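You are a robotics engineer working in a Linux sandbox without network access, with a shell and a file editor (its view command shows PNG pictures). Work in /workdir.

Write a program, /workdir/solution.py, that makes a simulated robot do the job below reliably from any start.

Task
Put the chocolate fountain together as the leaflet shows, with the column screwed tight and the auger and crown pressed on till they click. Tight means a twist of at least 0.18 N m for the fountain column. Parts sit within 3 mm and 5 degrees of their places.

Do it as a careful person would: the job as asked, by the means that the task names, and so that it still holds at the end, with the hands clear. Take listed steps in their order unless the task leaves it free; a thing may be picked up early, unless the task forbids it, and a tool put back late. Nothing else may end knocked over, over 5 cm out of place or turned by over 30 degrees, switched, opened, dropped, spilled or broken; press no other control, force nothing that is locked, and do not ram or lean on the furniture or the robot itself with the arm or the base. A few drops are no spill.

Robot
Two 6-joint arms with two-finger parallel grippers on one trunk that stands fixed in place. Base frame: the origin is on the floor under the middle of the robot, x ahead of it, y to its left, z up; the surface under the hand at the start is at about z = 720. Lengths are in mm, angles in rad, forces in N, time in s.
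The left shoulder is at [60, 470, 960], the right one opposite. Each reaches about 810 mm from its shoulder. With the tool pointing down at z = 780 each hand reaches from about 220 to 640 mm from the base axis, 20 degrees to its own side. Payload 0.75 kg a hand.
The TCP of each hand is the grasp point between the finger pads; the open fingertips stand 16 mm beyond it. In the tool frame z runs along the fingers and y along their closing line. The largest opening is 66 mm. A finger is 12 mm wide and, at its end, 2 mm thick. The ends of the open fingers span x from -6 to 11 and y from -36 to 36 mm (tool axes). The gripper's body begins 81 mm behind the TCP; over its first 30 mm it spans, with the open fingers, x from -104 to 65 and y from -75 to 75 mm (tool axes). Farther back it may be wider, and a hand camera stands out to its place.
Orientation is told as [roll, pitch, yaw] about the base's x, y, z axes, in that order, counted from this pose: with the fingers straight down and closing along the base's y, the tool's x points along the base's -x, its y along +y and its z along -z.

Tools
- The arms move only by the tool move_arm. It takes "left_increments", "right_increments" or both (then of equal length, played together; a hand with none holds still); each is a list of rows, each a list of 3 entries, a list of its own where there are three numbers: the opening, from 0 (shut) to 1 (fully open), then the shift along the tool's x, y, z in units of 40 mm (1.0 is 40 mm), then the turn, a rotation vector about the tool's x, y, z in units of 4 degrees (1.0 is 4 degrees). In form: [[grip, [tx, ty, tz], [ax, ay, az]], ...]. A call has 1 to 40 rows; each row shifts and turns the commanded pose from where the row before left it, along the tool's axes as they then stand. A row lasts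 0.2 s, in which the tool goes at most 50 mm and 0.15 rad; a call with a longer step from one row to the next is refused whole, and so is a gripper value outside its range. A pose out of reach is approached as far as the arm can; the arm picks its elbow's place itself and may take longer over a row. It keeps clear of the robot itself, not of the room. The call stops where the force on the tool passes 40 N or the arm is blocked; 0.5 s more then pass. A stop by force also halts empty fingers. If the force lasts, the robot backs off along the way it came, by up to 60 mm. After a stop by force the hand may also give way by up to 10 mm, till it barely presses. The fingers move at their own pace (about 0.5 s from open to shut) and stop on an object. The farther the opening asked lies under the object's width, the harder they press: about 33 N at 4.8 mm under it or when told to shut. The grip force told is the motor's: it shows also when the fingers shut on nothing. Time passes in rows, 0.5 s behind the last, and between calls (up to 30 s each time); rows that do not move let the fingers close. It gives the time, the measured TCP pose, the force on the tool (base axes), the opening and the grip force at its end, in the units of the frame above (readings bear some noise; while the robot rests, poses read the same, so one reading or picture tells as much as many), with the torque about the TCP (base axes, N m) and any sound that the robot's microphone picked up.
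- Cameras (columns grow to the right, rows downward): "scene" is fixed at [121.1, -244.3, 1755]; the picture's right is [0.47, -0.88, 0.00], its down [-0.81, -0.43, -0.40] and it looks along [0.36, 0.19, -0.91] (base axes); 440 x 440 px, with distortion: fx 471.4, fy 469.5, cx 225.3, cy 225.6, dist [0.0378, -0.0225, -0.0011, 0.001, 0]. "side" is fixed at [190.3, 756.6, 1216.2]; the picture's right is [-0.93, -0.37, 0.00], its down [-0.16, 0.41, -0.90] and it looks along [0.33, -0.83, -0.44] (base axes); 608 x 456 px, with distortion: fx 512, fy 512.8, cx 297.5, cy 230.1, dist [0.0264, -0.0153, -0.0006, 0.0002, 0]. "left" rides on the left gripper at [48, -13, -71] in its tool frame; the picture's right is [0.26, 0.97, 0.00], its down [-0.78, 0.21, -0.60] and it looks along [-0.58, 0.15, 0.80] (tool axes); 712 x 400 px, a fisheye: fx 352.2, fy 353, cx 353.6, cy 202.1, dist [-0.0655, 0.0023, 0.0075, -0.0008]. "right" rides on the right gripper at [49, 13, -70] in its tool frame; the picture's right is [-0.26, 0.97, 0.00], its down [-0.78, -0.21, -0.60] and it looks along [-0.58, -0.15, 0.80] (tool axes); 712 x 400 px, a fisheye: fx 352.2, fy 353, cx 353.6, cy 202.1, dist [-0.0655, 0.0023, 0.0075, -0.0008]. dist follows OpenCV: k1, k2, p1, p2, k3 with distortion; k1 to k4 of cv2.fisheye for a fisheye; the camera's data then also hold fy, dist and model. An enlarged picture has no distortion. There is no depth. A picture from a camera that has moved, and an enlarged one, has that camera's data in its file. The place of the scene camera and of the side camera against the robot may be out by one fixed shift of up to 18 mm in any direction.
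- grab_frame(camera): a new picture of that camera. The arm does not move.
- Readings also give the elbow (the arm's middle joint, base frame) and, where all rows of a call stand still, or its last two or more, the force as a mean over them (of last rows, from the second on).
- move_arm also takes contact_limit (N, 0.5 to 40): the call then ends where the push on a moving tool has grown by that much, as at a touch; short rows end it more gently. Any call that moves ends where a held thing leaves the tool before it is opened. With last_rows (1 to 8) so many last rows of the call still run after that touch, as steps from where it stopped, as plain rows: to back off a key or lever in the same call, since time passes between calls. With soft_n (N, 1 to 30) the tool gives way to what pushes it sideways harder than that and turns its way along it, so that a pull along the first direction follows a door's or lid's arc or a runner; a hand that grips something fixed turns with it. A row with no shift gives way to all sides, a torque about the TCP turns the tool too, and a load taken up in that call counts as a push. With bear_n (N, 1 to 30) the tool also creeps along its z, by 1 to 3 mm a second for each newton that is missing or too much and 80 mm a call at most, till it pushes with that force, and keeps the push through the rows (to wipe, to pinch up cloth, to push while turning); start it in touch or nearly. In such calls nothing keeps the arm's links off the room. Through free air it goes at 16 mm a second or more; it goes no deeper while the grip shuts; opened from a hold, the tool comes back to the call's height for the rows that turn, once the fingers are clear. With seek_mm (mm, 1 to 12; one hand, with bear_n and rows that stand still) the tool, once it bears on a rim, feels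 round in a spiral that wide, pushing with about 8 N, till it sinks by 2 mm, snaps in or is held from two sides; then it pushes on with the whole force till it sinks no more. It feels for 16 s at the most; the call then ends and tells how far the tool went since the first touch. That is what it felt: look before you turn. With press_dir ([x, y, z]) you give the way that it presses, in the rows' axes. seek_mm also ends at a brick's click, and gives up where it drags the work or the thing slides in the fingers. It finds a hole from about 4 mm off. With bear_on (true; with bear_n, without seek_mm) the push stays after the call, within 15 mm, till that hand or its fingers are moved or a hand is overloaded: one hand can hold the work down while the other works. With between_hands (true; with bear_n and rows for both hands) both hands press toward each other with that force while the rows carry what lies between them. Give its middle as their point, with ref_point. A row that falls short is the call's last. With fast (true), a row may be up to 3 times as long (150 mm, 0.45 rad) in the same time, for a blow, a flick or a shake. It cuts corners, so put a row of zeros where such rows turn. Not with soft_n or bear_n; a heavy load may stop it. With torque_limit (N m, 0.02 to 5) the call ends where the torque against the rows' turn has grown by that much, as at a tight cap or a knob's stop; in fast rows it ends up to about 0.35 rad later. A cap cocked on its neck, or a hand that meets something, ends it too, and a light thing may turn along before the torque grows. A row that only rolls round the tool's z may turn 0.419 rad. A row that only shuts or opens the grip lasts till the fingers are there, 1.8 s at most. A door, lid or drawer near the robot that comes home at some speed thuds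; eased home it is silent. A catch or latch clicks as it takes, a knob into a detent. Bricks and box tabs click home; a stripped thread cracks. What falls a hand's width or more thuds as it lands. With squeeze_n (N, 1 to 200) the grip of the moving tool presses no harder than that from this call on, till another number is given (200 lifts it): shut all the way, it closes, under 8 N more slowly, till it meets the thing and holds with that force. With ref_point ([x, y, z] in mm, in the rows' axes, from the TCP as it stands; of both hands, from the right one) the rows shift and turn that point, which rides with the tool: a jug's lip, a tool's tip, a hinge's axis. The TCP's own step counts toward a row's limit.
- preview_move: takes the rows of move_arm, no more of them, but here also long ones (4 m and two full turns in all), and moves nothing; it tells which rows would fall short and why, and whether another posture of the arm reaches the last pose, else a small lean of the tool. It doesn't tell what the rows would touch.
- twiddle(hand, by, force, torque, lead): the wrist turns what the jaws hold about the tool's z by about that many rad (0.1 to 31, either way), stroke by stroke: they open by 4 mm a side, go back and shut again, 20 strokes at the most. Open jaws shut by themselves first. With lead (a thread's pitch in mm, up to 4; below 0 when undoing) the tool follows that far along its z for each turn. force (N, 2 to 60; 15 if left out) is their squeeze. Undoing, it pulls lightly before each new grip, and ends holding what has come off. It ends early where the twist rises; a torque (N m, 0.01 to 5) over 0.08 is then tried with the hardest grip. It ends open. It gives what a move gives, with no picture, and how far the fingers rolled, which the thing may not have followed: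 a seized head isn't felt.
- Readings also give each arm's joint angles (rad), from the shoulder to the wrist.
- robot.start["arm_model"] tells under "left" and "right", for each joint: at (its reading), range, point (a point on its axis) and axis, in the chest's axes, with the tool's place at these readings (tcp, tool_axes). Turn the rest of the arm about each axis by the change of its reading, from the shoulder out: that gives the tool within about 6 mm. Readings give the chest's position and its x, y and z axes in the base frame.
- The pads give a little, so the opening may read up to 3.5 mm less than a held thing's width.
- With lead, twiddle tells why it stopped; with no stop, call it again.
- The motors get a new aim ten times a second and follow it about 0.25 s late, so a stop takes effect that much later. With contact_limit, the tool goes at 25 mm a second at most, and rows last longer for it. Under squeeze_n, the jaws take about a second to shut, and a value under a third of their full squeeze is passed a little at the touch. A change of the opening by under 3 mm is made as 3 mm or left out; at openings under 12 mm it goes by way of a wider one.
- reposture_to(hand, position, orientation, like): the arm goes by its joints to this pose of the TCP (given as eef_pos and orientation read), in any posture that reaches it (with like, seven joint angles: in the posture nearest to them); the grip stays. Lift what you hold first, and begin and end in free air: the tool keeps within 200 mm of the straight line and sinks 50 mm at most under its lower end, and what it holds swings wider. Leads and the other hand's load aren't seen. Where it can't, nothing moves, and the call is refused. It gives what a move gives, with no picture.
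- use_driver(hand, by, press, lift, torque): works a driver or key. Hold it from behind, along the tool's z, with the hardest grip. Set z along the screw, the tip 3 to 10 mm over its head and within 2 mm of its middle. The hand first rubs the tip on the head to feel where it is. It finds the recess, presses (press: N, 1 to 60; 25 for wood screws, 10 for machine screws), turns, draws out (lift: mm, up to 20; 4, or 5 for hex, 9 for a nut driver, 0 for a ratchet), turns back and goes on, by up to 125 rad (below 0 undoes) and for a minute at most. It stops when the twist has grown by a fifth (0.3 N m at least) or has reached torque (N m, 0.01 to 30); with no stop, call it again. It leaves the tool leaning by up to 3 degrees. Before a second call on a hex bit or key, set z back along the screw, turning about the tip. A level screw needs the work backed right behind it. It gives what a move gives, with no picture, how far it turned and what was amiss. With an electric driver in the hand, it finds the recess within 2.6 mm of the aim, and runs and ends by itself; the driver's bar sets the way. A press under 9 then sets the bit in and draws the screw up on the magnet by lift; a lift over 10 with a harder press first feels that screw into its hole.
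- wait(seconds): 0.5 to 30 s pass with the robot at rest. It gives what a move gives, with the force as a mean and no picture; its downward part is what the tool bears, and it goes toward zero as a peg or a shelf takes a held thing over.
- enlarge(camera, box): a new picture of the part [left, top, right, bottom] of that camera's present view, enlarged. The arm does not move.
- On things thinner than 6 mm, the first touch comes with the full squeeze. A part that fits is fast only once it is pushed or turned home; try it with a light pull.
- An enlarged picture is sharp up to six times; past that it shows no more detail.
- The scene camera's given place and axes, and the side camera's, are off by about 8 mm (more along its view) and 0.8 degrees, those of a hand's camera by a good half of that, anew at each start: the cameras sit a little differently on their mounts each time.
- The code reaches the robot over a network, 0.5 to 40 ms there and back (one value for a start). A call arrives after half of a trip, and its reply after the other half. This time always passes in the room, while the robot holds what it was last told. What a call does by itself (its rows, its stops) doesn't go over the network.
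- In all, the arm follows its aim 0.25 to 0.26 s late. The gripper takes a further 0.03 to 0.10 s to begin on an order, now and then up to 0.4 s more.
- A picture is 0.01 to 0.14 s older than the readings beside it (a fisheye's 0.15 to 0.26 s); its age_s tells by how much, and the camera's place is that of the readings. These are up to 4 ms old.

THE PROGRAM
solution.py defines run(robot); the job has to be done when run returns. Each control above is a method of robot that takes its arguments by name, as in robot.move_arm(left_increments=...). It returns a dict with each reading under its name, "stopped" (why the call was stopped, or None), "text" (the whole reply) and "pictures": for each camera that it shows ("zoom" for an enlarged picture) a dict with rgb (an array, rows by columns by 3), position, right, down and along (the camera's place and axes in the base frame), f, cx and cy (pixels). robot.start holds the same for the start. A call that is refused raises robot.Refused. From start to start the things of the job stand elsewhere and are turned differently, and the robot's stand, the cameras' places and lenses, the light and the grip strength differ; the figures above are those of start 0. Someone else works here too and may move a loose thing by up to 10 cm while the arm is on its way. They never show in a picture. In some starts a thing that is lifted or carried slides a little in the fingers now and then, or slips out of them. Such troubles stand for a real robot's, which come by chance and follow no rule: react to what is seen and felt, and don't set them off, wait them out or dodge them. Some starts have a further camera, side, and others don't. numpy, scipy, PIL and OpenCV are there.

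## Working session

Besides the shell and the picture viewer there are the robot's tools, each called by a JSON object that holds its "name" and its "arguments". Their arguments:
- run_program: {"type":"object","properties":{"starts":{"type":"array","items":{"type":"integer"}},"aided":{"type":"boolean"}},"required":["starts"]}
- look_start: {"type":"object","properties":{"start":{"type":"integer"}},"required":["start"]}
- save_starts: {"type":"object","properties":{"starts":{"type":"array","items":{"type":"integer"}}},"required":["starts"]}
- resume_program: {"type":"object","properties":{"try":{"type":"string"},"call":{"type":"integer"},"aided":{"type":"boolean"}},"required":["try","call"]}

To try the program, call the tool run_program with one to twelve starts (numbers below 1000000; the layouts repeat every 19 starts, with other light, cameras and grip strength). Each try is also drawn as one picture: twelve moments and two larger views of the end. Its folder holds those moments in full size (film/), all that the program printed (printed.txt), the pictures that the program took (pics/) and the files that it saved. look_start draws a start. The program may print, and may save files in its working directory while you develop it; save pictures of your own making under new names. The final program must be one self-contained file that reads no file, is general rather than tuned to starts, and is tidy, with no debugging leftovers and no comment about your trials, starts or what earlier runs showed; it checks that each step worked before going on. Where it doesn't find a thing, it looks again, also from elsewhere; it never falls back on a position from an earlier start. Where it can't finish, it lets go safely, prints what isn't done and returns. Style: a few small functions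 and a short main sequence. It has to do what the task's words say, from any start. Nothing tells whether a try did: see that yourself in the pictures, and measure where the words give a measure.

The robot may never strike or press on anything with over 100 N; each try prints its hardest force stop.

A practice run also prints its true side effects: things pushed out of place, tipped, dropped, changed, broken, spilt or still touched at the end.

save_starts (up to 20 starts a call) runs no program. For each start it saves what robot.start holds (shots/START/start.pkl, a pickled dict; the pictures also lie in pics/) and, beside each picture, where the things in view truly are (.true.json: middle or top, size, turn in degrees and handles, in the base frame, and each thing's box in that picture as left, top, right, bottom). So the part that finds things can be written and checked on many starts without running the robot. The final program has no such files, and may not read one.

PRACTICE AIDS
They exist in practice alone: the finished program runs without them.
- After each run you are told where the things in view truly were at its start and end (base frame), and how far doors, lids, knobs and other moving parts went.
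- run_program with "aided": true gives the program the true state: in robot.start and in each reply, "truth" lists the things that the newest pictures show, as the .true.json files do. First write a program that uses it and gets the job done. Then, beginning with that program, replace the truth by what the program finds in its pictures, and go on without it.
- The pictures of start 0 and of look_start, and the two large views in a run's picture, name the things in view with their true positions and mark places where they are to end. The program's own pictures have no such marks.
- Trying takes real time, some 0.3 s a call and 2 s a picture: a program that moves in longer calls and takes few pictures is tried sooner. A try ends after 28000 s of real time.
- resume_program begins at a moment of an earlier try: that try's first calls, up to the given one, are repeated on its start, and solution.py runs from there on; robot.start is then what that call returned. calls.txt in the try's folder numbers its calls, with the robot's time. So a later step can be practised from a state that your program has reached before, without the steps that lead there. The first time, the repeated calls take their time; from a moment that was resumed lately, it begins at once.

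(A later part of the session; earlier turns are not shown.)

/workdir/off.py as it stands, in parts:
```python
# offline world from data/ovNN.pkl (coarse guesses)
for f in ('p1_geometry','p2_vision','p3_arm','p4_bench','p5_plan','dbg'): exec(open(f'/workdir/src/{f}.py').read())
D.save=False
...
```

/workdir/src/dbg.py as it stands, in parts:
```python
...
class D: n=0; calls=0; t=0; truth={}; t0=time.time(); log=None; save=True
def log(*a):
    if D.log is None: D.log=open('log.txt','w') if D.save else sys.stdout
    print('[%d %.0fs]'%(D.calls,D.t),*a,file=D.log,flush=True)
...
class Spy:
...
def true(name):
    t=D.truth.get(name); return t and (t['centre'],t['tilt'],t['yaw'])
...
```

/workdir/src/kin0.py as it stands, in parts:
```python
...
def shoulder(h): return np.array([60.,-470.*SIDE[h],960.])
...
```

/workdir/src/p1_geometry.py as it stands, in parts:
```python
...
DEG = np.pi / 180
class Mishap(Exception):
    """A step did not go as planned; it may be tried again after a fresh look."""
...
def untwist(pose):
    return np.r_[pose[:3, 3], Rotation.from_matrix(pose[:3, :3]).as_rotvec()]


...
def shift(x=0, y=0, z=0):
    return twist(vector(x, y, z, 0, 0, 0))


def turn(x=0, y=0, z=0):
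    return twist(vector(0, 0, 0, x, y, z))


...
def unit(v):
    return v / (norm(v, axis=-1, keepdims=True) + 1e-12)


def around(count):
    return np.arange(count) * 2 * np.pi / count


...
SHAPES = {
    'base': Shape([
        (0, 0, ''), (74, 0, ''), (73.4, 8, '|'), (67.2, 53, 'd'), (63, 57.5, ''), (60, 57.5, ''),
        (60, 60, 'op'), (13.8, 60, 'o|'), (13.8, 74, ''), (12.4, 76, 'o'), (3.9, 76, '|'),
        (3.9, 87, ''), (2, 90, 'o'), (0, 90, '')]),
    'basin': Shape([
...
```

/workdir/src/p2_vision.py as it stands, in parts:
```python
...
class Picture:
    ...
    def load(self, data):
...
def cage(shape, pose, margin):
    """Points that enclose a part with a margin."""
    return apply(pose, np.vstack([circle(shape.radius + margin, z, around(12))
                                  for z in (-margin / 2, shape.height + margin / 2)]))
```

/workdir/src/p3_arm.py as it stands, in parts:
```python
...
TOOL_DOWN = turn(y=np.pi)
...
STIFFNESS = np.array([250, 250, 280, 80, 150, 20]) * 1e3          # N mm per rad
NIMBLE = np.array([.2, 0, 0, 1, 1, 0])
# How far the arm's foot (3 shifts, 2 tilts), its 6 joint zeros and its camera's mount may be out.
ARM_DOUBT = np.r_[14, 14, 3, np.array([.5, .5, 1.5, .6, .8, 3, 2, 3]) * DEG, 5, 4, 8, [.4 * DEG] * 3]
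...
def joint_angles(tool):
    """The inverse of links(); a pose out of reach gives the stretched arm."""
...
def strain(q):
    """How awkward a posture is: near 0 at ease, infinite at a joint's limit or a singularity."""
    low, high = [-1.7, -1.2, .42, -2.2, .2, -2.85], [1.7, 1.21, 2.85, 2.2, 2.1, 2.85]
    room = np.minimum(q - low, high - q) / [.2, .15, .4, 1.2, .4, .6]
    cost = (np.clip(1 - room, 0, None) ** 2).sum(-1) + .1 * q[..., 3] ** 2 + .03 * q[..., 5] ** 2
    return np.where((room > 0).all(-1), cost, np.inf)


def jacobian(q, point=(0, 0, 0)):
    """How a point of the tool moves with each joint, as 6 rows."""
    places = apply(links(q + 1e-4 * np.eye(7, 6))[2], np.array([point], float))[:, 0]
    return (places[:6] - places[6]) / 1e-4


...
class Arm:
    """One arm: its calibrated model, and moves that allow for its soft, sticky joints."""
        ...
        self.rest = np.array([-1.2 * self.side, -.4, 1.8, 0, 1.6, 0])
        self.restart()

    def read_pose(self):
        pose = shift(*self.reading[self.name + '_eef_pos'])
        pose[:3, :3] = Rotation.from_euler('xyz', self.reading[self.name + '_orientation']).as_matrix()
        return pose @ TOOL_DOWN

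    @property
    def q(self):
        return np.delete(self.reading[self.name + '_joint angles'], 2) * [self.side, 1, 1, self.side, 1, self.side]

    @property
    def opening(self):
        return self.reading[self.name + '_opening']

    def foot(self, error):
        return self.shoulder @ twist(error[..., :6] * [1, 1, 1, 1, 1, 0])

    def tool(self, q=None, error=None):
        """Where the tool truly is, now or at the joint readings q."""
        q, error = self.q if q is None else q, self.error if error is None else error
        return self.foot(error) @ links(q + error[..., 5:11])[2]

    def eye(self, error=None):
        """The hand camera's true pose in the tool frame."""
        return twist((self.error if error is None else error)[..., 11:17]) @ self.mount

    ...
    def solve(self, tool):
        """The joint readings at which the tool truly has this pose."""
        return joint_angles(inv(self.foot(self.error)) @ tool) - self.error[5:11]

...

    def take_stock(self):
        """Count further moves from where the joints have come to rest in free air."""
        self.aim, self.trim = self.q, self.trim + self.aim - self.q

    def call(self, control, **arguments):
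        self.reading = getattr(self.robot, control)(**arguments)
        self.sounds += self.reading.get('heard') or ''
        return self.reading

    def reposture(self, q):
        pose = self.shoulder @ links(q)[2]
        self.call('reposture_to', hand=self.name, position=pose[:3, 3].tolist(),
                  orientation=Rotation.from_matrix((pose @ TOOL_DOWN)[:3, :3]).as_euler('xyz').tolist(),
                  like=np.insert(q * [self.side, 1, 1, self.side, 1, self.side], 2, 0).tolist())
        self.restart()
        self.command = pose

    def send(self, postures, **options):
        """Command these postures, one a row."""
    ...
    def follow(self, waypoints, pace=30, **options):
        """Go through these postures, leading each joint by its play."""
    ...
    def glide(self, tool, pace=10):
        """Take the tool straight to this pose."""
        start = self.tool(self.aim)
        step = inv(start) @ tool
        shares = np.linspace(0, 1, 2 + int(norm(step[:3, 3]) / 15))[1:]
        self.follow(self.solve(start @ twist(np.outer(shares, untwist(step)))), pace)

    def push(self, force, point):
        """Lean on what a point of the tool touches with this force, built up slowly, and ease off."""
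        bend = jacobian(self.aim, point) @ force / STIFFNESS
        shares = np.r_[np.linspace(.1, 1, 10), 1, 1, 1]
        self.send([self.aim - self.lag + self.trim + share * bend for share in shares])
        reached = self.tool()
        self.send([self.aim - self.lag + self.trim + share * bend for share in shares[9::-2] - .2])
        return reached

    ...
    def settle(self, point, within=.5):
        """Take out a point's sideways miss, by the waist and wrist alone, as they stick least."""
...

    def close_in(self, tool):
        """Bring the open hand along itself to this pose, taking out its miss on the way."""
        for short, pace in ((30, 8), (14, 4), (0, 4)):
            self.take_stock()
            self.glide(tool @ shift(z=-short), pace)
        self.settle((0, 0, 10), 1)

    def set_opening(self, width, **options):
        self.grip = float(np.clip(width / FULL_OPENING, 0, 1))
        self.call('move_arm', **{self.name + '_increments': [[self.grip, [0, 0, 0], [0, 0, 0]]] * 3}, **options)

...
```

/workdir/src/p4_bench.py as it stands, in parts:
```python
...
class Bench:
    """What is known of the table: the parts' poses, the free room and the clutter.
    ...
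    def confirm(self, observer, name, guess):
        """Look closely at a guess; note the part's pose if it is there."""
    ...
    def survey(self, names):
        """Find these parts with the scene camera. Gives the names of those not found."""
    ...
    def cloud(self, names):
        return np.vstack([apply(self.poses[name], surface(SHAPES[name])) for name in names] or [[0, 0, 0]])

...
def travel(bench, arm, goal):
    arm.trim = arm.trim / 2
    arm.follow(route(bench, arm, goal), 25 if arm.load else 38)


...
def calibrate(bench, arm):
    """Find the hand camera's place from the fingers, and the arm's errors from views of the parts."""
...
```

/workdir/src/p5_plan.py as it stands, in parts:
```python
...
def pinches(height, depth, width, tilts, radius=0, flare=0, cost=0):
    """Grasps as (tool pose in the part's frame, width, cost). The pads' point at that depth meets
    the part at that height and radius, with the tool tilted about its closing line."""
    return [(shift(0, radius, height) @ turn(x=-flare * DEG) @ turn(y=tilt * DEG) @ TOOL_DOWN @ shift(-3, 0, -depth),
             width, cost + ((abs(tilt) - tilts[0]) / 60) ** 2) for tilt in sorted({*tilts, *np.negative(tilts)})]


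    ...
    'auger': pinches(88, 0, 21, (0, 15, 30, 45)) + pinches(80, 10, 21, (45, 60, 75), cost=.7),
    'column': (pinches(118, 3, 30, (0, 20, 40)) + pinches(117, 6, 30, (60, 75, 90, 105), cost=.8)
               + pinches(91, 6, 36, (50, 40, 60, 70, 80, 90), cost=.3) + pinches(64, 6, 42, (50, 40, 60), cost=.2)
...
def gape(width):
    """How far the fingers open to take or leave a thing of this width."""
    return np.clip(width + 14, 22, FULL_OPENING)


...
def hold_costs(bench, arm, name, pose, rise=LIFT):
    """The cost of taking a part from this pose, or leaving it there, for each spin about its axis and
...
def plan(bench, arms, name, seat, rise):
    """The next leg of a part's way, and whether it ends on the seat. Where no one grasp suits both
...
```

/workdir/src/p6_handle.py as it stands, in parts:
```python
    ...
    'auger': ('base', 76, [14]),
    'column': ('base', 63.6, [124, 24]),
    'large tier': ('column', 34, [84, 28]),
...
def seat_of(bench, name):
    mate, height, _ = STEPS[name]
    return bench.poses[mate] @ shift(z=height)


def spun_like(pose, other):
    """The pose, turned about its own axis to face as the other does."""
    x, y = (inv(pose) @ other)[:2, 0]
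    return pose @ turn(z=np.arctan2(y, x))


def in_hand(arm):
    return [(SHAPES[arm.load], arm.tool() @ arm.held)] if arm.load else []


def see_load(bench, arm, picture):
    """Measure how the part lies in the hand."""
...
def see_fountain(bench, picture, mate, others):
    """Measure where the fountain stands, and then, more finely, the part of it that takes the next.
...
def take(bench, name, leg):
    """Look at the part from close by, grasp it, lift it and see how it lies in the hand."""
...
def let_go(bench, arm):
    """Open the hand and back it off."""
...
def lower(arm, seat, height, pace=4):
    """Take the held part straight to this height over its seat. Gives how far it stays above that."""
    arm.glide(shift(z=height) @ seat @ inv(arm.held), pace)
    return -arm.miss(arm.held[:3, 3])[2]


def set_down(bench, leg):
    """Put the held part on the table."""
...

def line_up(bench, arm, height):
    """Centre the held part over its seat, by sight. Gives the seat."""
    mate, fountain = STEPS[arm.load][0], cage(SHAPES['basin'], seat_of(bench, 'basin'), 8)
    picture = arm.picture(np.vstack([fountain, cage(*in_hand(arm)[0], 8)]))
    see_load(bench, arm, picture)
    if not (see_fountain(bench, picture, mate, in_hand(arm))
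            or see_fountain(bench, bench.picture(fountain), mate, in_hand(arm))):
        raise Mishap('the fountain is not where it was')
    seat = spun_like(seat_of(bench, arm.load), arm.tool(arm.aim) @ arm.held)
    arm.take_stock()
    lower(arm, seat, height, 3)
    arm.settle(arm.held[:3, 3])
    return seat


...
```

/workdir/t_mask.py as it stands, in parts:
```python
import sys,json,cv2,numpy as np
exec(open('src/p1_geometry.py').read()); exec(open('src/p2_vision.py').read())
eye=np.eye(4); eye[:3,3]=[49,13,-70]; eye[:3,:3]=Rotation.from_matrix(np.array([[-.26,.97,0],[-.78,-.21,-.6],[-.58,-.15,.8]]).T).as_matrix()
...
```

```bash
cd /workdir && ./lg 016_start19 down
```

```text
[2 2s] down [0.3 10.2 -0.1 1. 9.3 0.1] [0. 0. 1. 0. -15. 0.] [559.2,-120.9,989]
[3 3s] down [0.3 10.5 -5. 1.1 11.9 0.] [0. 0. 10. 0. -26. 0.] [559.5,-120.7,986.1]
[4 4s] down [0.3 10.6 -6.5 1.1 9.3 -0.1] [0. 0. 22. 0. -42. 0.] [559.6,-120.4,982.6]
[5 4s] down [0.3 10.4 -3.5 1.2 10.5 -0.2] [0. 0. 38. 0. -54. 0.] [559.5,-120.7,977.9]
[6 5s] down [0.3 10. -6.1 1.2 11.5 -0.3] [0. 0. 48. 0. -66. 0.] [559.3,-120.6,975.2]
[7 6s] down [0.3 9.3 -2.3 1.2 10.3 -0.4] [0. 0. 64. 0. -80. 0.] [559,-120.7,970.7]
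[8 6s] down [0.3 8.4 -2.1 1.3 9. -0.4] [0. 0. 76. 0. -94. 0.] [559,-120.6,966.8]
[9 7s] down [0.3 8.3 -2.5 1.3 9.5 -0.5] [0. 1. 87. 0. -106. 0.] [559.1,-120.7,963.1]
[10 8s] down [0.3 9. -3.6 1.4 10.9 -2.6] [0. 3. 97. 0. -117. -2.] [559.1,-120.7,958.9]
[11 8s] down [0.3 7.5 -2.3 1.4 9.2 -2.7] [0. 3. 109. 0. -131. -2.] [559.2,-120.8,955.4]
[12 10s] wait [0.3 7.5 -2.3 1.4 9.2 -2.7] [0. 0. 0. 0. 0. 0.] [559.2,-120.8,955.3]
[13 12s] wait [0.3 7.5 -2.3 1.4 8.2 -2.7] [0. 0. 0. 0. -1. 0.] [559.3,-120.7,955.1]
[14 18s] wait [0.3 7.5 -2.3 1.4 8.2 -2.7] [0. 0. 0. 0. -1. 0.] [559.3,-120.7,955]
[15 18s] zero [0.3 7.5 -2.3 1.4 8.2 -2.7] [0. 0. 0. 0. -1. 0.] [559.3,-120.7,955]
[16 19s] zero [0.3 7.5 -2.3 1.4 8.2 -2.7] [0. 0. 0. 0. -1. 0.] [559.3,-120.7,955]
[17 20s] zero [0.3 7.5 -2.3 1.4 8.2 -2.7] [0. 0. 0. 0. -1. 0.] [559.3,-120.7,955]
[73 60s] J 0 off 0.3 0 0 0 1 1 1 1 2 2 5 5 5 5 5 5 5 5 5 5 5 5 5 5 3 3 2 2 1 1 0 -1 -1 -3 -4 -4 -4 -4 -5 -6 -7 -7 -8 -8 -8 -8 -8 -8 -8 -8 -7 -7 -5 -5 -4 -4 -3 others [13. 7. 7. 5. 9. 5.]
[233 175s] J 1 off 14.5 0 0 0 0 0 0 0 0 0 0 1 1 1 1 3 3 3 7 8 8 8 8 8 8 8 8 8 11 11 11 11 11 14 14 14 14 14 14 17 17 17 17 17 17 17 17 17 17 17 17 17 17 17 17 17 17 17 17 17 17 17 17 17 17 17 17 17 17 17 17 17 17 17 17 17 17 17 17 17 17 17 15 15 15 15 15 15 15 11 11 11 11 11 11 10 10 10 9 9 6 6 6 6 6 5 5 5 5 5 5 -3 -3 -3 -3 -3 -3 -3 -3 -3 -3 -3 -3 -3 -3 -3 -3 -3 -3 -3 -3 -3 -3 -3 -3 -3 -3 -3 -3 -3 -3 -3 -3 -3 -3 -3 -3 -3 -3 -3 -3 -3 -3 -3 -3 -3 -3 -3 -3 -2 -2 others [2. 26. 11. 5. 14. 4.]
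[393 290s] J 2 off 3.7 0 0 0 0 0 5 5 5 5 5 9 9 12 12 12 14 14 16 16 16 16 16 16 16 16 23 23 23 25 25 25 25 25 26 26 26 31 31 31 31 31 31 31 31 31 27 26 26 26 26 26 26 26 23 23 23 17 19 19 19 19 19 19 14 14 10 10 11 11 11 11 11 8 8 5 5 5 5 5 3 3 0 0 0 0 0 -1 -1 -3 -6 -9 -9 -9 -9 -9 -12 -12 -12 -12 -12 -15 -15 -15 -18 -22 -22 -22 -22 -22 -22 -22 -22 -25 -25 -29 -29 -29 -29 -29 -31 -31 -30 -30 -30 -30 -27 -25 -25 -26 -26 -26 -26 -26 -25 -23 -18 -18 -15 -15 -15 -12 -12 -12 -10 -10 -10 -10 -8 -8 -8 -7 -7 -4 -4 -4 0 0 0 0 0 others [2. 3. 47. 6. 12. 1.]
[449 330s] J 3 off -2.6 0 0 0 0 0 0 5 5 5 5 5 5 5 7 7 7 7 8 8 8 8 8 8 6 5 5 5 5 3 3 3 3 0 0 0 0 -3 -3 -3 -3 -5 -5 -5 -5 -5 -5 -5 -5 -5 -5 -3 -3 -3 -3 -3 -3 others [0. 0. 3. 12. 7. 5.]
[505 370s] J 4 off 4.2 0 7 7 7 7 7 7 5 5 5 5 9 9 9 9 9 9 9 10 10 6 5 5 5 5 5 6 6 -1 -1 -1 -1 -1 0 0 -7 -7 -7 -7 -7 -7 -7 -7 -7 -7 -7 -7 -8 -8 -8 -8 -8 -8 -8 -7 -5 others [0. 2. 8. 9. 16. 2.]
[561 411s] J 5 off -0.7 0 0 0 0 0 0 3 3 3 3 3 3 3 3 3 3 3 3 3 3 3 3 3 3 3 3 5 -1 -1 -1 -1 -1 -1 -1 -6 -6 -6 -6 -6 -6 -6 -6 -6 -6 -6 -6 -6 -6 -6 -6 -6 -6 -6 1 0 0 others [0. 0. 5. 7. 5. 9.]
```

```bash
cd /workdir && python3 - <<'E'
def sub(f,a,b):
    s=open(f).read(); assert s.count(a)==1,(f,a,s.count(a)); open(f,'w').write(s.replace(a,b))
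sub('src/p3_arm.py',"""        return np.delete(self.reading[self.name + '_joint angles'], 2) * [self.side, 1, 1, self.side, 1, self.side]""",
'''        """The joint readings, worked out from the tool's pose, which is told more finely."""
        return joint_angles(inv(self.shoulder) @ self.read_pose())''')
E
cat > ed.py <<'E'
F={k:f'/workdir/src/{v}.py' for k,v in dict(g='p1_geometry',v='p2_vision',a='p3_arm',b='p4_bench',p='p5_plan',h='p6_handle',m='p7_main',d='dbg').items()}
def sub(f,a,b):
    f=F.get(f,f); s=open(f).read(); assert s.count(a)==1,(f,a,s.count(a)); open(f,'w').write(s.replace(a,b))
def span(f,a,z,b):
    f=F.get(f,f); s=open(f).read(); assert s.count(a)==1,(f,a,s.count(a)); i=s.index(a); j=s.index(z,i+1) if z else len(s); open(f,'w').write(s[:i]+b+s[j:])
E
cat > src/e9.py <<'E'
def run(robot):
    robot=Spy(robot); a=Arm(robot,'right')
    T=shift(560,-120,940)@turn(z=.6)@turn(y=-.45)@TOOL_DOWN
    q=a.solve(T); a.reposture(q); log('down',(a.q*1e3).round(1),a.reading['right_joint angles'])
    W=np.eye(6)[5]*.01
    def sh(n,c): log(n,((a.q-c)*1e3).round(1),((a.q-q0)*1e3).round(1),a.reading['right_eef_pos'])
    q0=a.q
    for z in np.arange(4,34,4): c=a.solve(shift(z=-z)@T); a.send([c,c+W,c]); sh('down',c)
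    for j in range(6):
        q0=a.q; out=[]; oth=0
        n=(12,30,24,12,12,12)[j]; s=(1,2,2,1,1,1)[j]
        for d in list(range(s,n,s))+list(range(n,-n,-s))+list(range(-n,1,s)):
            cc=c+np.eye(6)[j]*d*1e-3; a.send([cc,cc+W,cc]); out.append(round((a.q-q0)[j]/.001)); oth=np.maximum(oth,abs(a.q-q0))
        log('J',j,'off',round((q0-c)[j]*1e3,1),*out,'others',(oth*1e3).round())
E
./mk p1_geometry p2_vision p3_arm dbg e9
```

```text
(no output)
```

{"name": "run_program", "arguments": {"starts": [19], "aided": true}}

```text
start 19: the program ran to its end; ended at 345 s after 309 calls; force stops 0; side effects: none; picture: runs/017_start19/film.png
truly, at the start (base frame, mm): fountain base middle [584.0, -121.0, 765.0], turned -145.0 degrees; fountain basin middle [406.0, -358.0, 738.0], turned -167.0 degrees; large fountain tier middle [365.0, -18.0, 735.0], turned 71.0 degrees; middle fountain tier middle [527.0, 70.0, 735.0], turned 89.0 degrees; small fountain tier middle [547.0, 238.0, 735.0], turned -99.0 degrees; fountain auger middle [569.0, -385.0, 790.0], turned 109.0 degrees; fountain column middle [381.0, -203.0, 742.0], turned -178.0 degrees; fountain crown middle [388.0, 295.0, 732.0], turned -71.0 degrees; drying peg middle [569.0, -385.0, 733.0], turned 109.0 degrees
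truly, at the end (base frame, mm): fountain base middle [584.0, -121.0, 765.0], turned -145.0 degrees; fountain basin middle [406.0, -358.0, 738.0], turned -167.0 degrees; large fountain tier middle [365.0, -18.0, 735.0], turned 71.0 degrees; middle fountain tier middle [527.0, 70.0, 735.0], turned 89.0 degrees; small fountain tier middle [547.0, 238.0, 735.0], turned -99.0 degrees; fountain auger middle [569.0, -385.0, 790.0], turned 109.0 degrees; fountain column middle [381.0, -203.0, 742.0], turned -178.0 degrees; fountain crown middle [388.0, 295.0, 732.0], turned -71.0 degrees; drying peg middle [569.0, -385.0, 733.0], turned 109.0 degrees; tea towel middle [852.0, -284.0, 721.0], its own corners [[993.0, -413.0, 722.0], [984.0, -153.0, 721.0], [721.0, -159.0, 721.0], [730.0, -419.0, 721.0]], 100% lying open; fountain leaflet middle [852.0, 136.0, 853.0], turned -87.0 degrees
```

```bash
cd /workdir && ./lg 017_start19 down
```

```text
[1 1s] down [611.4 643.8 1102.8 -2.5 973.9 12.8] [0.611,0.644,0,1.101,-0.003,0.976,0.012]
[2 2s] down [-1.4 9.7 8.8 -1.5 5.6 4.2] [-0.2 8.5 -3.1 -5.7 -10.3 6.7] [557.9,-122.8,926.3]
[3 4s] down [-1.3 7.7 0.8 -1.6 8.6 4.3] [-0.1 9.3 -2.6 -5.9 -18.6 6.9] [559,-122,926.3]
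[4 5s] down [-1.1 10.2 -3.1 -1.7 9.9 4.6] [0.1 14.8 1.8 -6. -28.5 7.3] [559.4,-121.6,922.1]
[5 6s] down [-1. 9.6 -3.7 -1.8 11.1 4.7] [0.2 17.3 9.3 -6.2 -38.5 7.5] [559.3,-121.6,918.6]
[6 7s] down [-1.4 10. -5. -1.6 12.1 4.3] [-0.2 20.9 15.7 -6. -48.5 7.2] [559.5,-121.7,914.8]
[7 8s] down [-0.9 7.9 -1.2 -1.9 8.3 5.] [0.3 22.4 27. -6.4 -63.3 7.9] [559.2,-121.6,910.9]
[8 9s] down [-0.8 8.7 -4.2 -1.9 12.5 5.] [0.4 26.7 31.3 -6.5 -69.9 8.1] [559.1,-121.6,907.2]
[9 10s] down [-1. 8.7 -1.8 -1.9 10.1 4.8] [0.2 30.5 40.7 -6.5 -83.1 8.] [559,-121.8,902.5]
[57 64s] J 0 off -1.0 0 1 3 3 3 4 4 6 7 7 7 10 10 10 10 10 10 9 8 9 7 6 5 2 2 1 0 -2 -2 -3 -4 -4 -5 -7 -9 -9 -9 -9 -9 -9 -9 -7 -6 -6 -3 -3 -3 -3 others [10. 4. 8. 7. 9. 7.]
[117 131s] J 1 off 12.3 2 2 2 4 9 9 10 13 16 17 18 25 25 26 26 26 26 26 26 25 25 25 26 25 25 25 25 25 25 24 24 22 21 15 14 13 12 11 7 7 5 4 -1 -2 -4 -4 -4 -4 -5 -5 -5 -5 -5 -3 -4 -4 -4 -4 -4 -3 others [3. 26. 5. 9. 8. 6.]
[165 185s] J 2 off 6.7 0 1 6 6 7 7 7 14 20 19 20 25 27 27 20 13 19 19 16 13 6 0 -2 -2 -2 -3 -3 -3 -8 -13 -13 -13 -13 -24 -26 -27 -27 -26 -26 -22 -18 -14 -16 -16 -16 -9 -9 -1 others [1. 6. 27. 8. 10. 5.]
[213 238s] J 3 off -2.1 0 0 0 0 0 9 9 9 12 12 13 13 13 13 13 13 7 9 11 11 11 11 0 0 3 -2 -2 0 0 0 0 -10 -10 -10 -10 -10 -10 -10 -10 -10 -9 -4 -4 -4 -4 -4 -4 -4 others [1. 2. 3. 13. 10. 6.]
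[261 292s] J 4 off -2.4 0 8 11 8 8 12 16 16 16 16 16 16 16 16 16 16 16 18 11 11 11 11 11 11 5 5 5 5 5 5 5 -3 -3 -3 -3 -3 -3 -3 -3 -6 -5 -5 -5 -5 -5 -3 -3 -3 others [1. 1. 5. 9. 18. 4.]
[309 345s] J 5 off 5.2 0 -1 -1 0 0 2 8 8 7 7 7 7 7 7 7 7 5 3 3 1 3 -2 -1 -2 -3 -3 -3 -8 -7 -7 -7 -7 -18 -17 -10 -13 -13 -13 -13 -11 -11 -11 -11 -11 -11 -1 -1 -1 others [1. 1. 7. 7. 17. 18.]
```

```bash
cd /workdir
cat > src/e9.py <<'E'
def run(robot):
    robot=Spy(robot); a=Arm(robot,'right'); l=Arm(robot,'left'); l.reposture(l.rest); R=np.random.default_rng(int(abs(robot.start['right_eef_pos'][0]*10))); out=[]
    for trial in range(7):
        while 1:
            p=np.r_[R.uniform(370,640),R.uniform(-250,30),R.uniform(885,925)]; tilt=R.choice([0,15,25,33,40])
            T=shift(*p)@SPINS@turn(y=-tilt*DEG*R.choice([1,-1]))@TOOL_DOWN; c=np.maximum(strain(a.solve(T)),strain(a.solve(shift(z=50)@T)))
            if c.min()+(tilt/60)**2/2<.6: T=T[c.argmin()]; break
        tip=p-[0,0,R.choice([15,88])]; pt=(inv(T)@np.r_[tip,1]); rad=unit(p[:2]-a.shoulder[:2,3]); tan=rad[::-1]*[-1,1]
        for C in range(4):
            a.reposture(a.solve(shift(R.normal()*20,R.normal()*20,45)@T)); a.glide(shift(z=30)@T); a.glide(shift(*(rad*2*(C==2)),16)@T,6)
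            goal=tip+np.r_[R.normal(size=2),0]; tr=[]
            err=lambda: (a.tool()@pt)[:3]-goal
            def plain(d): a.send([a.solve(shift(*d)@a.command)]*1)
            last=0
            for k in range(14):
                e=err(); tr.append([e[:2]@rad,e[:2]@tan,e[2]])
                if e[2]<4: break
                if C==0: a.take_stock(); a.glide(shift(-e[0],-e[1],-2)@a.tool(a.aim),6)
                if C==1: plain([*(-.7*e[:2]),-2])
                if C>=2:
                    t=-.7*tr[-1][1]
                    if abs(tr[-1][1])>.4:
                        lagw=(a.solve(a.command)-a.q)[0]*norm(p[:2]-a.shoulder[:2,3]); t=t+np.sign(t)*max(0,.8-lagw*np.sign(t))
                    plain([*(rad*np.clip(-.7*tr[-1][0],-2,(.4,1.5)[C-2])+tan*t),-(2,1.3)[C-2]])
            n=len(tr)
            for k in range(3): plain([0,0,-2.5]); e=err(); tr.append([e[:2]@rad,e[:2]@tan,e[2]])
            out.append((trial,C,p,tilt,tip,n,np.array(tr)))
    pickle.dump(out,open('out.pkl','wb'))
E
./mk p1_geometry p2_vision p3_arm p4_bench p5_plan dbg e9
cat > t_ctl.py <<'E'
import pickle,glob,sys,numpy as np
np.set_printoptions(precision=1,suppress=True,linewidth=220)
o=sum((pickle.load(open(f,'rb')) for f in sorted(glob.glob(f'runs/{sys.argv[1]}*/out.pkl'))),[])
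for C in sorted({x[1] for x in o}):
    L=[x for x in o if x[1]==C]; at=lambda tr,z:[np.interp(-z,-tr[:,2],tr[:,i]) for i in (0,1)]
    g=np.array([x[6][x[5]-1] for x in L]); e=np.array([at(x[6],0) for x in L]); s=np.array([x[6][0] for x in L])
    rms=lambda v:np.sqrt((v**2).mean(0)).round(2)
    print('C',C,'start rms',*rms(s[:,:2]),'z',s[:,2].min().round(1),'gate rms',*rms(g[:,:2]),'zmin',g[:,2].min().round(1),'edge rms',*rms(e),'drift',*rms(e-g[:,:2]),'n',np.mean([x[5] for x in L]).round(1)); print(np.sort(np.hypot(*e.T)))
if len(sys.argv)>2:
    for x in [x for x in o if x[1]==int(sys.argv[2])][:int(sys.argv[3])]: print(x[2].round(),x[3],x[4][2].round()); print(x[6].T)
E
```

```text
(no output)
```

{"name": "run_program", "arguments": {"starts": [19,20,21], "aided": true}}

```text
start 19: the program ran to its end; ended at 275 s after 299 calls; force stops 0; side effects: none; picture: runs/018_start19/film.png
truly, at the start (base frame, mm): fountain base middle [584.0, -121.0, 765.0], turned -145.0 degrees; fountain basin middle [406.0, -358.0, 738.0], turned -167.0 degrees; large fountain tier middle [365.0, -18.0, 735.0], turned 71.0 degrees; middle fountain tier middle [527.0, 70.0, 735.0], turned 89.0 degrees; small fountain tier middle [547.0, 238.0, 735.0], turned -99.0 degrees; fountain auger middle [569.0, -385.0, 790.0], turned 109.0 degrees; fountain column middle [381.0, -203.0, 742.0], turned -178.0 degrees; fountain crown middle [388.0, 295.0, 732.0], turned -71.0 degrees; drying peg middle [569.0, -385.0, 733.0], turned 109.0 degrees
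truly, at the end (base frame, mm): fountain base middle [584.0, -121.0, 765.0], turned -145.0 degrees; fountain basin middle [406.0, -358.0, 738.0], turned -167.0 degrees; large fountain tier middle [365.0, -18.0, 735.0], turned 71.0 degrees; middle fountain tier middle [527.0, 70.0, 735.0], turned 89.0 degrees; small fountain tier middle [547.0, 238.0, 735.0], turned -99.0 degrees; fountain auger middle [569.0, -385.0, 790.0], turned 109.0 degrees; fountain column middle [381.0, -203.0, 742.0], turned -178.0 degrees; fountain crown middle [388.0, 295.0, 732.0], turned -71.0 degrees; drying peg middle [569.0, -385.0, 733.0], turned 109.0 degrees; tea towel middle [852.0, -284.0, 721.0], its own corners [[993.0, -413.0, 722.0], [984.0, -153.0, 721.0], [721.0, -159.0, 721.0], [730.0, -419.0, 721.0]], 100% lying open; tub lid middle [410.0, 726.0, 774.0], turned 124.0 degrees; food tub middle [410.0, 726.0, 746.0], turned 124.0 degrees

start 20: the program ran to its end; ended at 293 s after 321 calls; force stops 0; side effects: none; picture: runs/018_start20/film.png
truly, at the start (base frame, mm): fountain base middle [301.0, -310.0, 765.0], turned -104.0 degrees; fountain basin middle [321.0, -519.0, 738.0], turned -176.0 degrees; large fountain tier middle [447.0, -18.0, 735.0], turned 76.0 degrees; middle fountain tier middle [493.0, -223.0, 735.0], turned -102.0 degrees; small fountain tier middle [571.0, 109.0, 735.0], turned -119.0 degrees; fountain auger middle [574.0, -553.0, 790.0], turned 96.0 degrees; fountain column middle [498.0, -376.0, 742.0], turned 15.0 degrees; fountain crown middle [328.0, -129.0, 732.0], turned -45.0 degrees; wide stock bag middle [480.0, 352.0, 760.0], turned 75.0 degrees
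truly, at the end (base frame, mm): fountain base middle [301.0, -310.0, 765.0], turned -104.0 degrees; fountain basin middle [321.0, -519.0, 738.0], turned -176.0 degrees; large fountain tier middle [447.0, -18.0, 735.0], turned 76.0 degrees; middle fountain tier middle [493.0, -223.0, 735.0], turned -102.0 degrees; small fountain tier middle [571.0, 109.0, 735.0], turned -119.0 degrees; fountain auger middle [574.0, -553.0, 790.0], turned 96.0 degrees; fountain column middle [498.0, -376.0, 742.0], turned 15.0 degrees; fountain crown middle [328.0, -129.0, 732.0], turned -45.0 degrees; drying peg middle [574.0, -553.0, 733.0], turned 96.0 degrees; fountain leaflet middle [801.0, -74.0, 853.0], turned -109.0 degrees

start 21: the program ran to its end; ended at 283 s after 318 calls; force stops 0; side effects: none; picture: runs/018_start21/film.png
truly, at the start (base frame, mm): fountain base middle [368.0, 52.0, 765.0], turned 1.0 degrees; fountain basin middle [454.0, -361.0, 738.0], turned 96.0 degrees; large fountain tier middle [391.0, -176.0, 735.0], turned 124.0 degrees; middle fountain tier middle [584.0, 5.0, 735.0], turned 45.0 degrees; small fountain tier middle [585.0, 144.0, 735.0], turned 129.0 degrees; fountain auger middle [658.0, -440.0, 790.0], turned 97.0 degrees; fountain column middle [566.0, -197.0, 742.0], turned -149.0 degrees; fountain crown middle [389.0, 231.0, 732.0], turned 142.0 degrees; wide stock bag middle [396.0, 456.0, 760.0], turned 90.0 degrees
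truly, at the end (base frame, mm): fountain base middle [368.0, 52.0, 765.0], turned 1.0 degrees; fountain basin middle [454.0, -361.0, 738.0], turned 96.0 degrees; large fountain tier middle [391.0, -176.0, 735.0], turned 124.0 degrees; middle fountain tier middle [584.0, 5.0, 735.0], turned 45.0 degrees; small fountain tier middle [585.0, 144.0, 735.0], turned 129.0 degrees; fountain auger middle [658.0, -440.0, 790.0], turned 97.0 degrees; fountain column middle [566.0, -197.0, 742.0], turned -149.0 degrees; fountain crown middle [389.0, 231.0, 732.0], turned 142.0 degrees; drying peg middle [658.0, -440.0, 733.0], turned 97.0 degrees; tub lid middle [331.0, 697.0, 774.0], turned 131.0 degrees; food tub middle [331.0, 697.0, 746.0], turned 131.0 degrees; tea towel middle [892.0, -252.0, 721.0], its own corners [[1047.0, -364.0, 722.0], [1007.0, -107.0, 721.0], [746.0, -144.0, 721.0], [787.0, -401.0, 721.0]], 100% lying open
```

```bash
cd /workdir && python3 t_ctl.py 018 1 6
```

```text
C 0 start rms 1.37 1.69 z 9.6 gate rms 1.17 0.87 zmin -0.5 edge rms 1.14 1.02 drift 0.61 0.45 n 5.7
[0.  0.2 0.3 0.4 0.5 0.5 0.6 0.8 1.  1.1 1.1 1.5 1.6 1.7 1.8 1.8 2.  2.1 2.4 2.6 3.1]
C 1 start rms 1.23 1.14 z 8.8 gate rms 1.17 0.69 zmin 1.7 edge rms 0.84 0.67 drift 1.32 0.2 n 5.8
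[0.  0.3 0.3 0.4 0.4 0.4 0.4 0.5 0.5 0.5 0.5 0.6 0.7 0.8 0.8 0.9 0.9 1.3 1.4 2.4 3.1]
C 2 start rms 1.59 1.7 z 10.6 gate rms 0.49 0.4 zmin 0.1 edge rms 0.49 0.4 drift 0.52 0.27 n 5.8
[0.1 0.3 0.3 0.3 0.3 0.4 0.4 0.4 0.4 0.4 0.5 0.5 0.6 0.6 0.7 0.8 0.8 0.9 1.  1.1 1.2]
C 3 start rms 1.11 1.85 z 11.3 gate rms 0.84 0.53 zmin 1.9 edge rms 1.1 0.53 drift 1.65 0.3 n 7.3
[0.2 0.3 0.4 0.4 0.5 0.5 0.6 0.6 0.6 0.7 0.8 0.9 1.1 1.2 1.2 1.2 1.6 2.  2.1 2.2 2.4]
[622. -69. 915.] 40 827.0
[[-1.3 -2.7 -3.1 -2.2 -1.5  0.2]
 [ 2.1  2.5  2.6  2.6  2.4  2.6]
 [12.8  6.8  1.8  1.3 -1.1 -0.2]]
[ 490. -101.  907.] 15 819.0
[[-1.6 -1.3 -1.1 -0.3 -0.   1.6  2.7  1.6]
 [ 1.  -0.   0.4  0.1 -0.2  0.3  0.3  0.3]
 [12.6 10.4  8.   5.5  3.3  2.2  0.8 -2.3]]
[428. -17. 901.] 15 813.0
[[ 0.6  0.2 -0.6  0.2  0.4 -0.2 -0.2 -1.2 -1. ]
 [-0.4 -0.4 -0.4 -0.5 -0.5 -0.4 -0.3 -0.3 -0. ]
 [13.2 11.7  8.9  7.6  6.1  3.   0.8 -2.3 -4.1]]
[436. -67. 908.] 15 820.0
[[-0.3 -0.1  0.2  0.4 -0.5 -0.4 -0.2 -0.4  0.1 -0.5]
 [ 0.1 -0.  -0.2  0.1  0.2 -0.1  0.1  0.2  0.1  0. ]
 [13.8 12.6 10.   7.9  5.9  4.1  2.1 -1.  -2.7 -5.6]]
[379. -73. 923.] 15 835.0
[[-0.6 -0.3 -0.4 -0.2  0.4 -0.   0.7  0.2 -0.1]
 [ 0.7  0.6  0.5 -0.6 -0.7 -0.4 -0.7 -0.5 -0.5]
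 [14.6 11.5 10.3  7.4  5.7  3.9  1.3 -1.1 -3.8]]
[457. -42. 904.] 25 889.0
[[-0.7 -0.7  0.   0.8 -0.5  0.  -0.5  0.2  0.7]
 [-0.8 -0.7 -0.8 -1.   0.2  0.5  0.6  0.3  0.4]
 [12.8 11.2 10.1  7.8  4.6  3.6  1.  -1.1 -3.7]]
```

```bash
cd /workdir && python3 - <<'E'
from ed import *
sub('a',"NIMBLE = np.array([.2, 0, 0, 1, 1, 0])\n","")
span('a','    def take_stock','    def call(','''    @property
    def commanded(self):
        return joint_angles(inv(self.shoulder) @ self.command)

    def take_stock(self):
        """Count further moves from where the joints have come to rest."""
        self.aim, self.trim = self.q, self.commanded + self.lag - self.q

''')
span('a','    def push(','    def close_in','''    def nudge(self, step):
        """Shift the command by a small step."""
        self.send([joint_angles(inv(self.shoulder) @ shift(*step) @ self.command)])

    def outward(self, place):
        return unit((place - self.shoulder[:3, 3]) * [1, 1, 0])

    def sink(self, goal, slack):
        """Lower the held part to the goal in short steps, steering it back when it strays by more
        than the slack, till it is there or is held up. Gives how far it stays above the goal.
        It is hardly steered outward, since the elbow sticks when it has to turn back."""
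        outward = self.outward(goal)
        across, least = np.cross([0, 0, 1], outward), np.inf
        while True:
            off, trail = (self.tool() @ self.held)[:3, 3] - goal, (self.read_pose() - self.command)[:3, 3]
            least = min(least, trail[2])
            log('   sink',np.r_[off@outward,off@across,off[2],trail[2]-least].round(1),self.reading[self.name+'_ft_force'][2])
            if off[2] < 0 or trail[2] > least + 7:
                break
            along, aside = .7 * (np.clip([off @ outward, off @ across], -slack, slack) - [off @ outward, off @ across])
            if abs(aside) > .25:
                aside += np.sign(aside) * np.clip(.8 + np.sign(aside) * trail @ across, 0, 2)
            self.nudge(np.clip(along, -2, .4) * outward + aside * across - [0, 0, 2])
        if trail[2] > least + 4:
            self.nudge([0, 0, trail[2] - least - 2])
        self.take_stock()
        return off[2]

    def push(self, force, point):
        """Lean on what a point of the tool touches with this force, built up slowly, and ease off."""
        start, bend = self.commanded, jacobian(self.q, point) @ force / STIFFNESS
        self.send(start + np.outer(np.r_[np.linspace(.1, 1, 10), 1, 1, 1], bend))
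        self.send(start + np.outer(np.linspace(.8, 0, 5), bend))

    def miss(self, point):
        """How far a point of the tool is short of where it is meant to be."""
        return ((self.tool(self.aim) - self.tool()) @ np.r_[point, 1])[:3]

''')
sub('a',"        self.settle((0, 0, 10), 1)\n","")
span('h','def line_up',None,'''def line_up(bench, arm):
    """See how the part lies in the hand and where the fountain stands. Gives the part's seat."""
    mate, fountain = STEPS[arm.load][0], cage(SHAPES['basin'], seat_of(bench, 'basin'), 8)
    picture = arm.picture(np.vstack([fountain, cage(*in_hand(arm)[0], 8)]))
    see_load(bench, arm, picture)
    if not (see_fountain(bench, picture, mate, in_hand(arm))
            or see_fountain(bench, bench.picture(fountain), mate, in_hand(arm))):
        log('NOT SEEN')
    return spun_like(seat_of(bench, arm.load), arm.tool(arm.aim) @ arm.held)


def pass_edge(bench, arm, seat, edge):
    """Ease the held part over an edge; where it catches, lift it and aim anew. Gives the seat."""
    for _ in range(4):
        lower(arm, shift(*2 * arm.outward(seat[:3, 3])) @ seat, edge + 18, 6)
        seat = line_up(bench, arm)
        st(arm,'lined',edge)
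        r = arm.sink(seat[:3, 3] + [0, 0, edge - 4], 0)
        st(arm,'entered',r)
        if r < 1:
            return seat
        lower(arm, seat, edge + 30, 6)
    raise Mishap(f'the {arm.load} does not go on')


def put_on(bench, leg, rise):
    """Bring the held part over the fountain and lower it past each edge to its seat."""
    arm, name, seat = leg.arm, leg.arm.load, leg.end
    travel(bench, arm, arm.solve(shift(z=rise) @ seat @ inv(arm.held)))
    for edge in STEPS[name][2]:
        seat = pass_edge(bench, arm, seat, edge)
    st(arm,'seated',arm.sink(seat[:3, 3] + [0, 0, .5], 1))
''')
sub('h',"[124, 24]","[124]")
sub('p',"pinches(118, 3, 30, (0, 20, 40))","pinches(120, 3, 30, (0, 20, 40))")
open('src/dbg.py','a').write('''import zlib,base64
def checkpoint(bench):
    st0=bench.robot.start; A=[{k:v for k,v in a.__dict__.items() if k not in('robot','reading')} for a in bench.arms]
    B={k:v for k,v in bench.__dict__.items() if k not in('robot','arms','clutter','bare')}
    lens={n:{**p,'rgb':p['rgb']*0} for n,p in st0['pictures'].items()}
    rd=bench.robot.wait(seconds=.5); rd={k:v for k,v in rd.items() if k!='pictures'}
    open('ck%d.txt'%D.calls,'wb').write(base64.b64encode(zlib.compress(pickle.dumps((A,B,bench.clutter.data,np.uint8(np.clip(bench.bare,0,255)),lens,rd,D.calls,D.n))))); log('CHECKPOINT',bench.built[-1])
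def restore(robot,blob):
    A,B,cl,bare,lens,rd,D.calls,D.n=pickle.loads(zlib.decompress(base64.b64decode(blob)))
    robot.start={**rd,'pictures':lens}; b=Bench.__new__(Bench); b.__dict__.update(B,robot=robot,clutter=cKDTree(cl),bare=np.float32(bare),arms=[])
    for d in A: a=Arm.__new__(Arm); a.__dict__.update(d,robot=robot,reading=rd); b.arms.append(a)
    return b
''')
E
cat > src/e8.py <<'E'
def st(arm,*a):
    r=arm.reading; arm.robot.grab_frame(camera=arm.name); p=arm.held[:3,3] if arm.load else (0,0,0)
    log(*a,'pos',(arm.tool()@np.r_[p,1])[:3].round(1),'M',r[arm.name+'_moment'][2],'o',arm.opening,true(arm.load or 'column'),true('base')[::2])
def screw(bench,arms):
    costs=np.array([hold_costs(bench,a,'column',bench.poses['column'],5) for a in arms]); best=(np.inf,)
    for n in (30,24,18,14,10,7):
        c=np.max([np.roll(costs,i,1) for i in range(n+1)],0)+12/n; a,i,k=np.unravel_index(c.argmin(),c.shape); best=min(best,(c.min(),n,a,i,k))
    _,n,a,i,k=best; log('SCREW',*best); arm=arms[a]; grasp,width,_=GRASPS['column'][k]
    if norm(arms[1-a].aim-arms[1-a].rest)>.2: travel(bench,arms[1-a],arms[1-a].rest)
    bench.poses['column']=bench.poses['column']@SPINS[i]
    travel(bench,arm,arm.solve(bench.poses['column']@grasp@shift(z=-STAND_OFF)))
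    bench.confirm(arm,'column',bench.poses['column']); pose=bench.poses['column']
    pose=spun_like(shift(*bench.poses['base'][:2,3],pose[2,3]),pose)
    arm.set_opening(gape(width)); arm.close_in(pose@grasp)
    for stroke in range(int(200/n)):
        arm.set_opening(0); st(arm,'shut')
        qs=arm.solve(shift(z=-1-np.arange(n+1)/20)@pose@turn(z=-around(60)[:n+1])@grasp)
        try: arm.follow(qs,38,torque_limit=.3); st(arm,'turned')
        except Mishap as e: st(arm,'stopped'); arm.call('wait',seconds=1); st(arm,'waited'); break
        arm.set_opening(gape(width))
        bench.confirm(arm,'column',pose); pose=spun_like(shift(*bench.poses['column'][:3,3]),pose); log('seen',pose[:3,3]-seat_of(bench,'column')[:3,3])
        arm.follow(arm.solve(pose@turn(z=-around(60)[n::-1])@grasp),38)
    let_go(bench,arm); st(arm,'SCREWED')
def run(robot):
    robot=Spy(robot)
    bench=Bench(robot); arms=bench.arms
    for a in arms: a.reposture(a.rest)
    bench.survey([*LANDMARKS,'crown','column','auger'])
    for a in arms[::-1]: calibrate(bench,a); travel(bench,a,a.rest)
    try:
      for name in STEPS:
        last=False; checkpoint(bench)
        while not last:
            seat=seat_of(bench,name); rise=bench.cloud(bench.built)[:,2].max()-seat[2,3]+25
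            leg,last=plan(bench,arms,name,seat,rise); arm=leg.arm; log('PLAN',name,arm.name,leg.cost,last)
            for a in arms:
                if a is not arm and norm(a.aim-a.rest)>.2: travel(bench,a,a.rest)
            take(bench,name,leg); log('held',(untwist(leg.grasp@arm.held)*[1,1,1,57.3,57.3,57.3]).round(1))
            if not last: set_down(bench,leg)
        put_on(bench,leg,rise)
        if name in('auger','crown'):
            arm.sounds=''
            for f in (18,24,30,35):
                T=arm.push(np.array([0,0,-f]),arm.held[:3,3]); st(arm,'pushed',f,arm.sounds)
                if arm.sounds: break
        let_go(bench,arm); bench.built.append(name); st(arm,'END',true(name))
        if name=='column': checkpoint(bench); screw(bench,arms)
    except Mishap as e: print('MISHAP',e); return
    travel(bench,arm,arm.rest)
E
./mk p1_geometry p2_vision p3_arm p4_bench p5_plan p6_handle dbg e8
```

```text
(no output)
```

{"name": "run_program", "arguments": {"starts": [19,27,20], "aided": true}}

```text
start 19: the program ran to its end; ended at 886 s after 674 calls; force stops 0; side effects: none; picture: runs/019_start19/film.png
truly, at the start (base frame, mm): fountain base middle [584.0, -121.0, 765.0], turned -145.0 degrees; fountain basin middle [406.0, -358.0, 738.0], turned -167.0 degrees; large fountain tier middle [365.0, -18.0, 735.0], turned 71.0 degrees; middle fountain tier middle [527.0, 70.0, 735.0], turned 89.0 degrees; small fountain tier middle [547.0, 238.0, 735.0], turned -99.0 degrees; fountain auger middle [569.0, -385.0, 790.0], turned 109.0 degrees; fountain column middle [381.0, -203.0, 742.0], turned -178.0 degrees; fountain crown middle [388.0, 295.0, 732.0], turned -71.0 degrees; drying peg middle [569.0, -385.0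, 733.0], turned 109.0 degrees
truly, at the end (base frame, mm): fountain base middle [546.0, -142.0, 765.0], turned 107.0 degrees; fountain basin middle [546.0, -141.0, 798.0], turned 133.0 degrees; large fountain tier middle [547.0, -142.0, 833.0], turned 40.0 degrees; middle fountain tier middle [547.0, -142.0, 861.0], turned 48.0 degrees; small fountain tier middle [546.0, -142.0, 887.0], turned -159.0 degrees; fountain auger middle [546.0, -142.0, 852.0], turned -7.0 degrees; fountain column middle [546.0, -142.0, 850.0], turned 147.0 degrees; fountain crown middle [546.0, -142.0, 919.0], turned -118.0 degrees; tub lid middle [410.0, 726.0, 774.0], turned 124.0 degrees; food tub middle [410.0, 726.0, 746.0], turned 124.0 degrees

start 27: the program ran to its end; ended at 128 s after 65 calls; force stops 0; side effects: fountain basin is still touched; picture: runs/019_start27/film.png
truly, at the start (base frame, mm): fountain base middle [384.0, -165.0, 765.0], turned 0.0 degrees; fountain basin middle [373.0, -386.0, 738.0], turned 145.0 degrees; large fountain tier middle [456.0, 58.0, 735.0], turned -180.0 degrees; middle fountain tier middle [585.0, -47.0, 735.0], turned -15.0 degrees; small fountain tier middle [638.0, 123.0, 735.0], turned -53.0 degrees; fountain auger middle [616.0, -439.0, 790.0], turned 91.0 degrees; fountain column middle [619.0, -196.0, 742.0], turned -168.0 degrees; fountain crown middle [450.0, 190.0, 732.0], turned 40.0 degrees; drying peg middle [616.0, -439.0, 733.0], turned 91.0 degrees
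truly, at the end (base frame, mm): fountain base middle [384.0, -165.0, 765.0], turned 0.0 degrees; fountain basin middle [376.0, -160.0, 815.0], turned 164.0 degrees; large fountain tier middle [456.0, 58.0, 735.0], turned -180.0 degrees; middle fountain tier middle [585.0, -47.0, 735.0], turned -15.0 degrees; small fountain tier middle [638.0, 123.0, 735.0], turned -53.0 degrees; fountain auger middle [616.0, -439.0, 790.0], turned 91.0 degrees; fountain column middle [619.0, -196.0, 742.0], turned -168.0 degrees; fountain crown middle [450.0, 190.0, 732.0], turned 40.0 degrees; drying peg middle [616.0, -439.0, 733.0], turned 91.0 degrees; tea towel middle [847.0, -306.0, 721.0], its own corners [[982.0, -442.0, 722.0], [985.0, -181.0, 721.0], [722.0, -175.0, 721.0], [719.0, -436.0, 721.0]], 100% lying open; tub lid middle [451.0, 723.0, 774.0], turned 122.0 degrees
MISHAP the basin is not seen in the hand

start 20: the program ran to its end; ended at 455 s after 335 calls; force stops 1, the hardest at 46 N; side effects: fountain large is still touched; picture: runs/019_start20/film.png
truly, at the start (base frame, mm): fountain base middle [301.0, -310.0, 765.0], turned -104.0 degrees; fountain basin middle [321.0, -519.0, 738.0], turned -176.0 degrees; large fountain tier middle [447.0, -18.0, 735.0], turned 76.0 degrees; middle fountain tier middle [493.0, -223.0, 735.0], turned -102.0 degrees; small fountain tier middle [571.0, 109.0, 735.0], turned -119.0 degrees; fountain auger middle [574.0, -553.0, 790.0], turned 96.0 degrees; fountain column middle [498.0, -376.0, 742.0], turned 15.0 degrees; fountain crown middle [328.0, -129.0, 732.0], turned -45.0 degrees; wide stock bag middle [480.0, 352.0, 760.0], turned 75.0 degrees
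truly, at the end (base frame, mm): fountain base middle [322.0, -294.0, 765.0], turned -155.0 degrees; fountain basin middle [323.0, -294.0, 798.0], turned 139.0 degrees; large fountain tier middle [318.0, -301.0, 902.0], turned 86.0 degrees; middle fountain tier middle [493.0, -223.0, 735.0], turned -102.0 degrees; small fountain tier middle [571.0, 109.0, 735.0], turned -119.0 degrees; fountain auger middle [323.0, -294.0, 853.0], turned 81.0 degrees; fountain column middle [322.0, -294.0, 850.0], turned -107.0 degrees; fountain crown middle [328.0, -129.0, 732.0], turned -45.0 degrees; drying peg middle [573.0, -552.0, 733.0], turned 96.0 degrees
MISHAP stopped in row 7 (right hand): the force on the tool passed its limit at 46 N (the readings are from after the stop); the commanded pose is now the measured one
```

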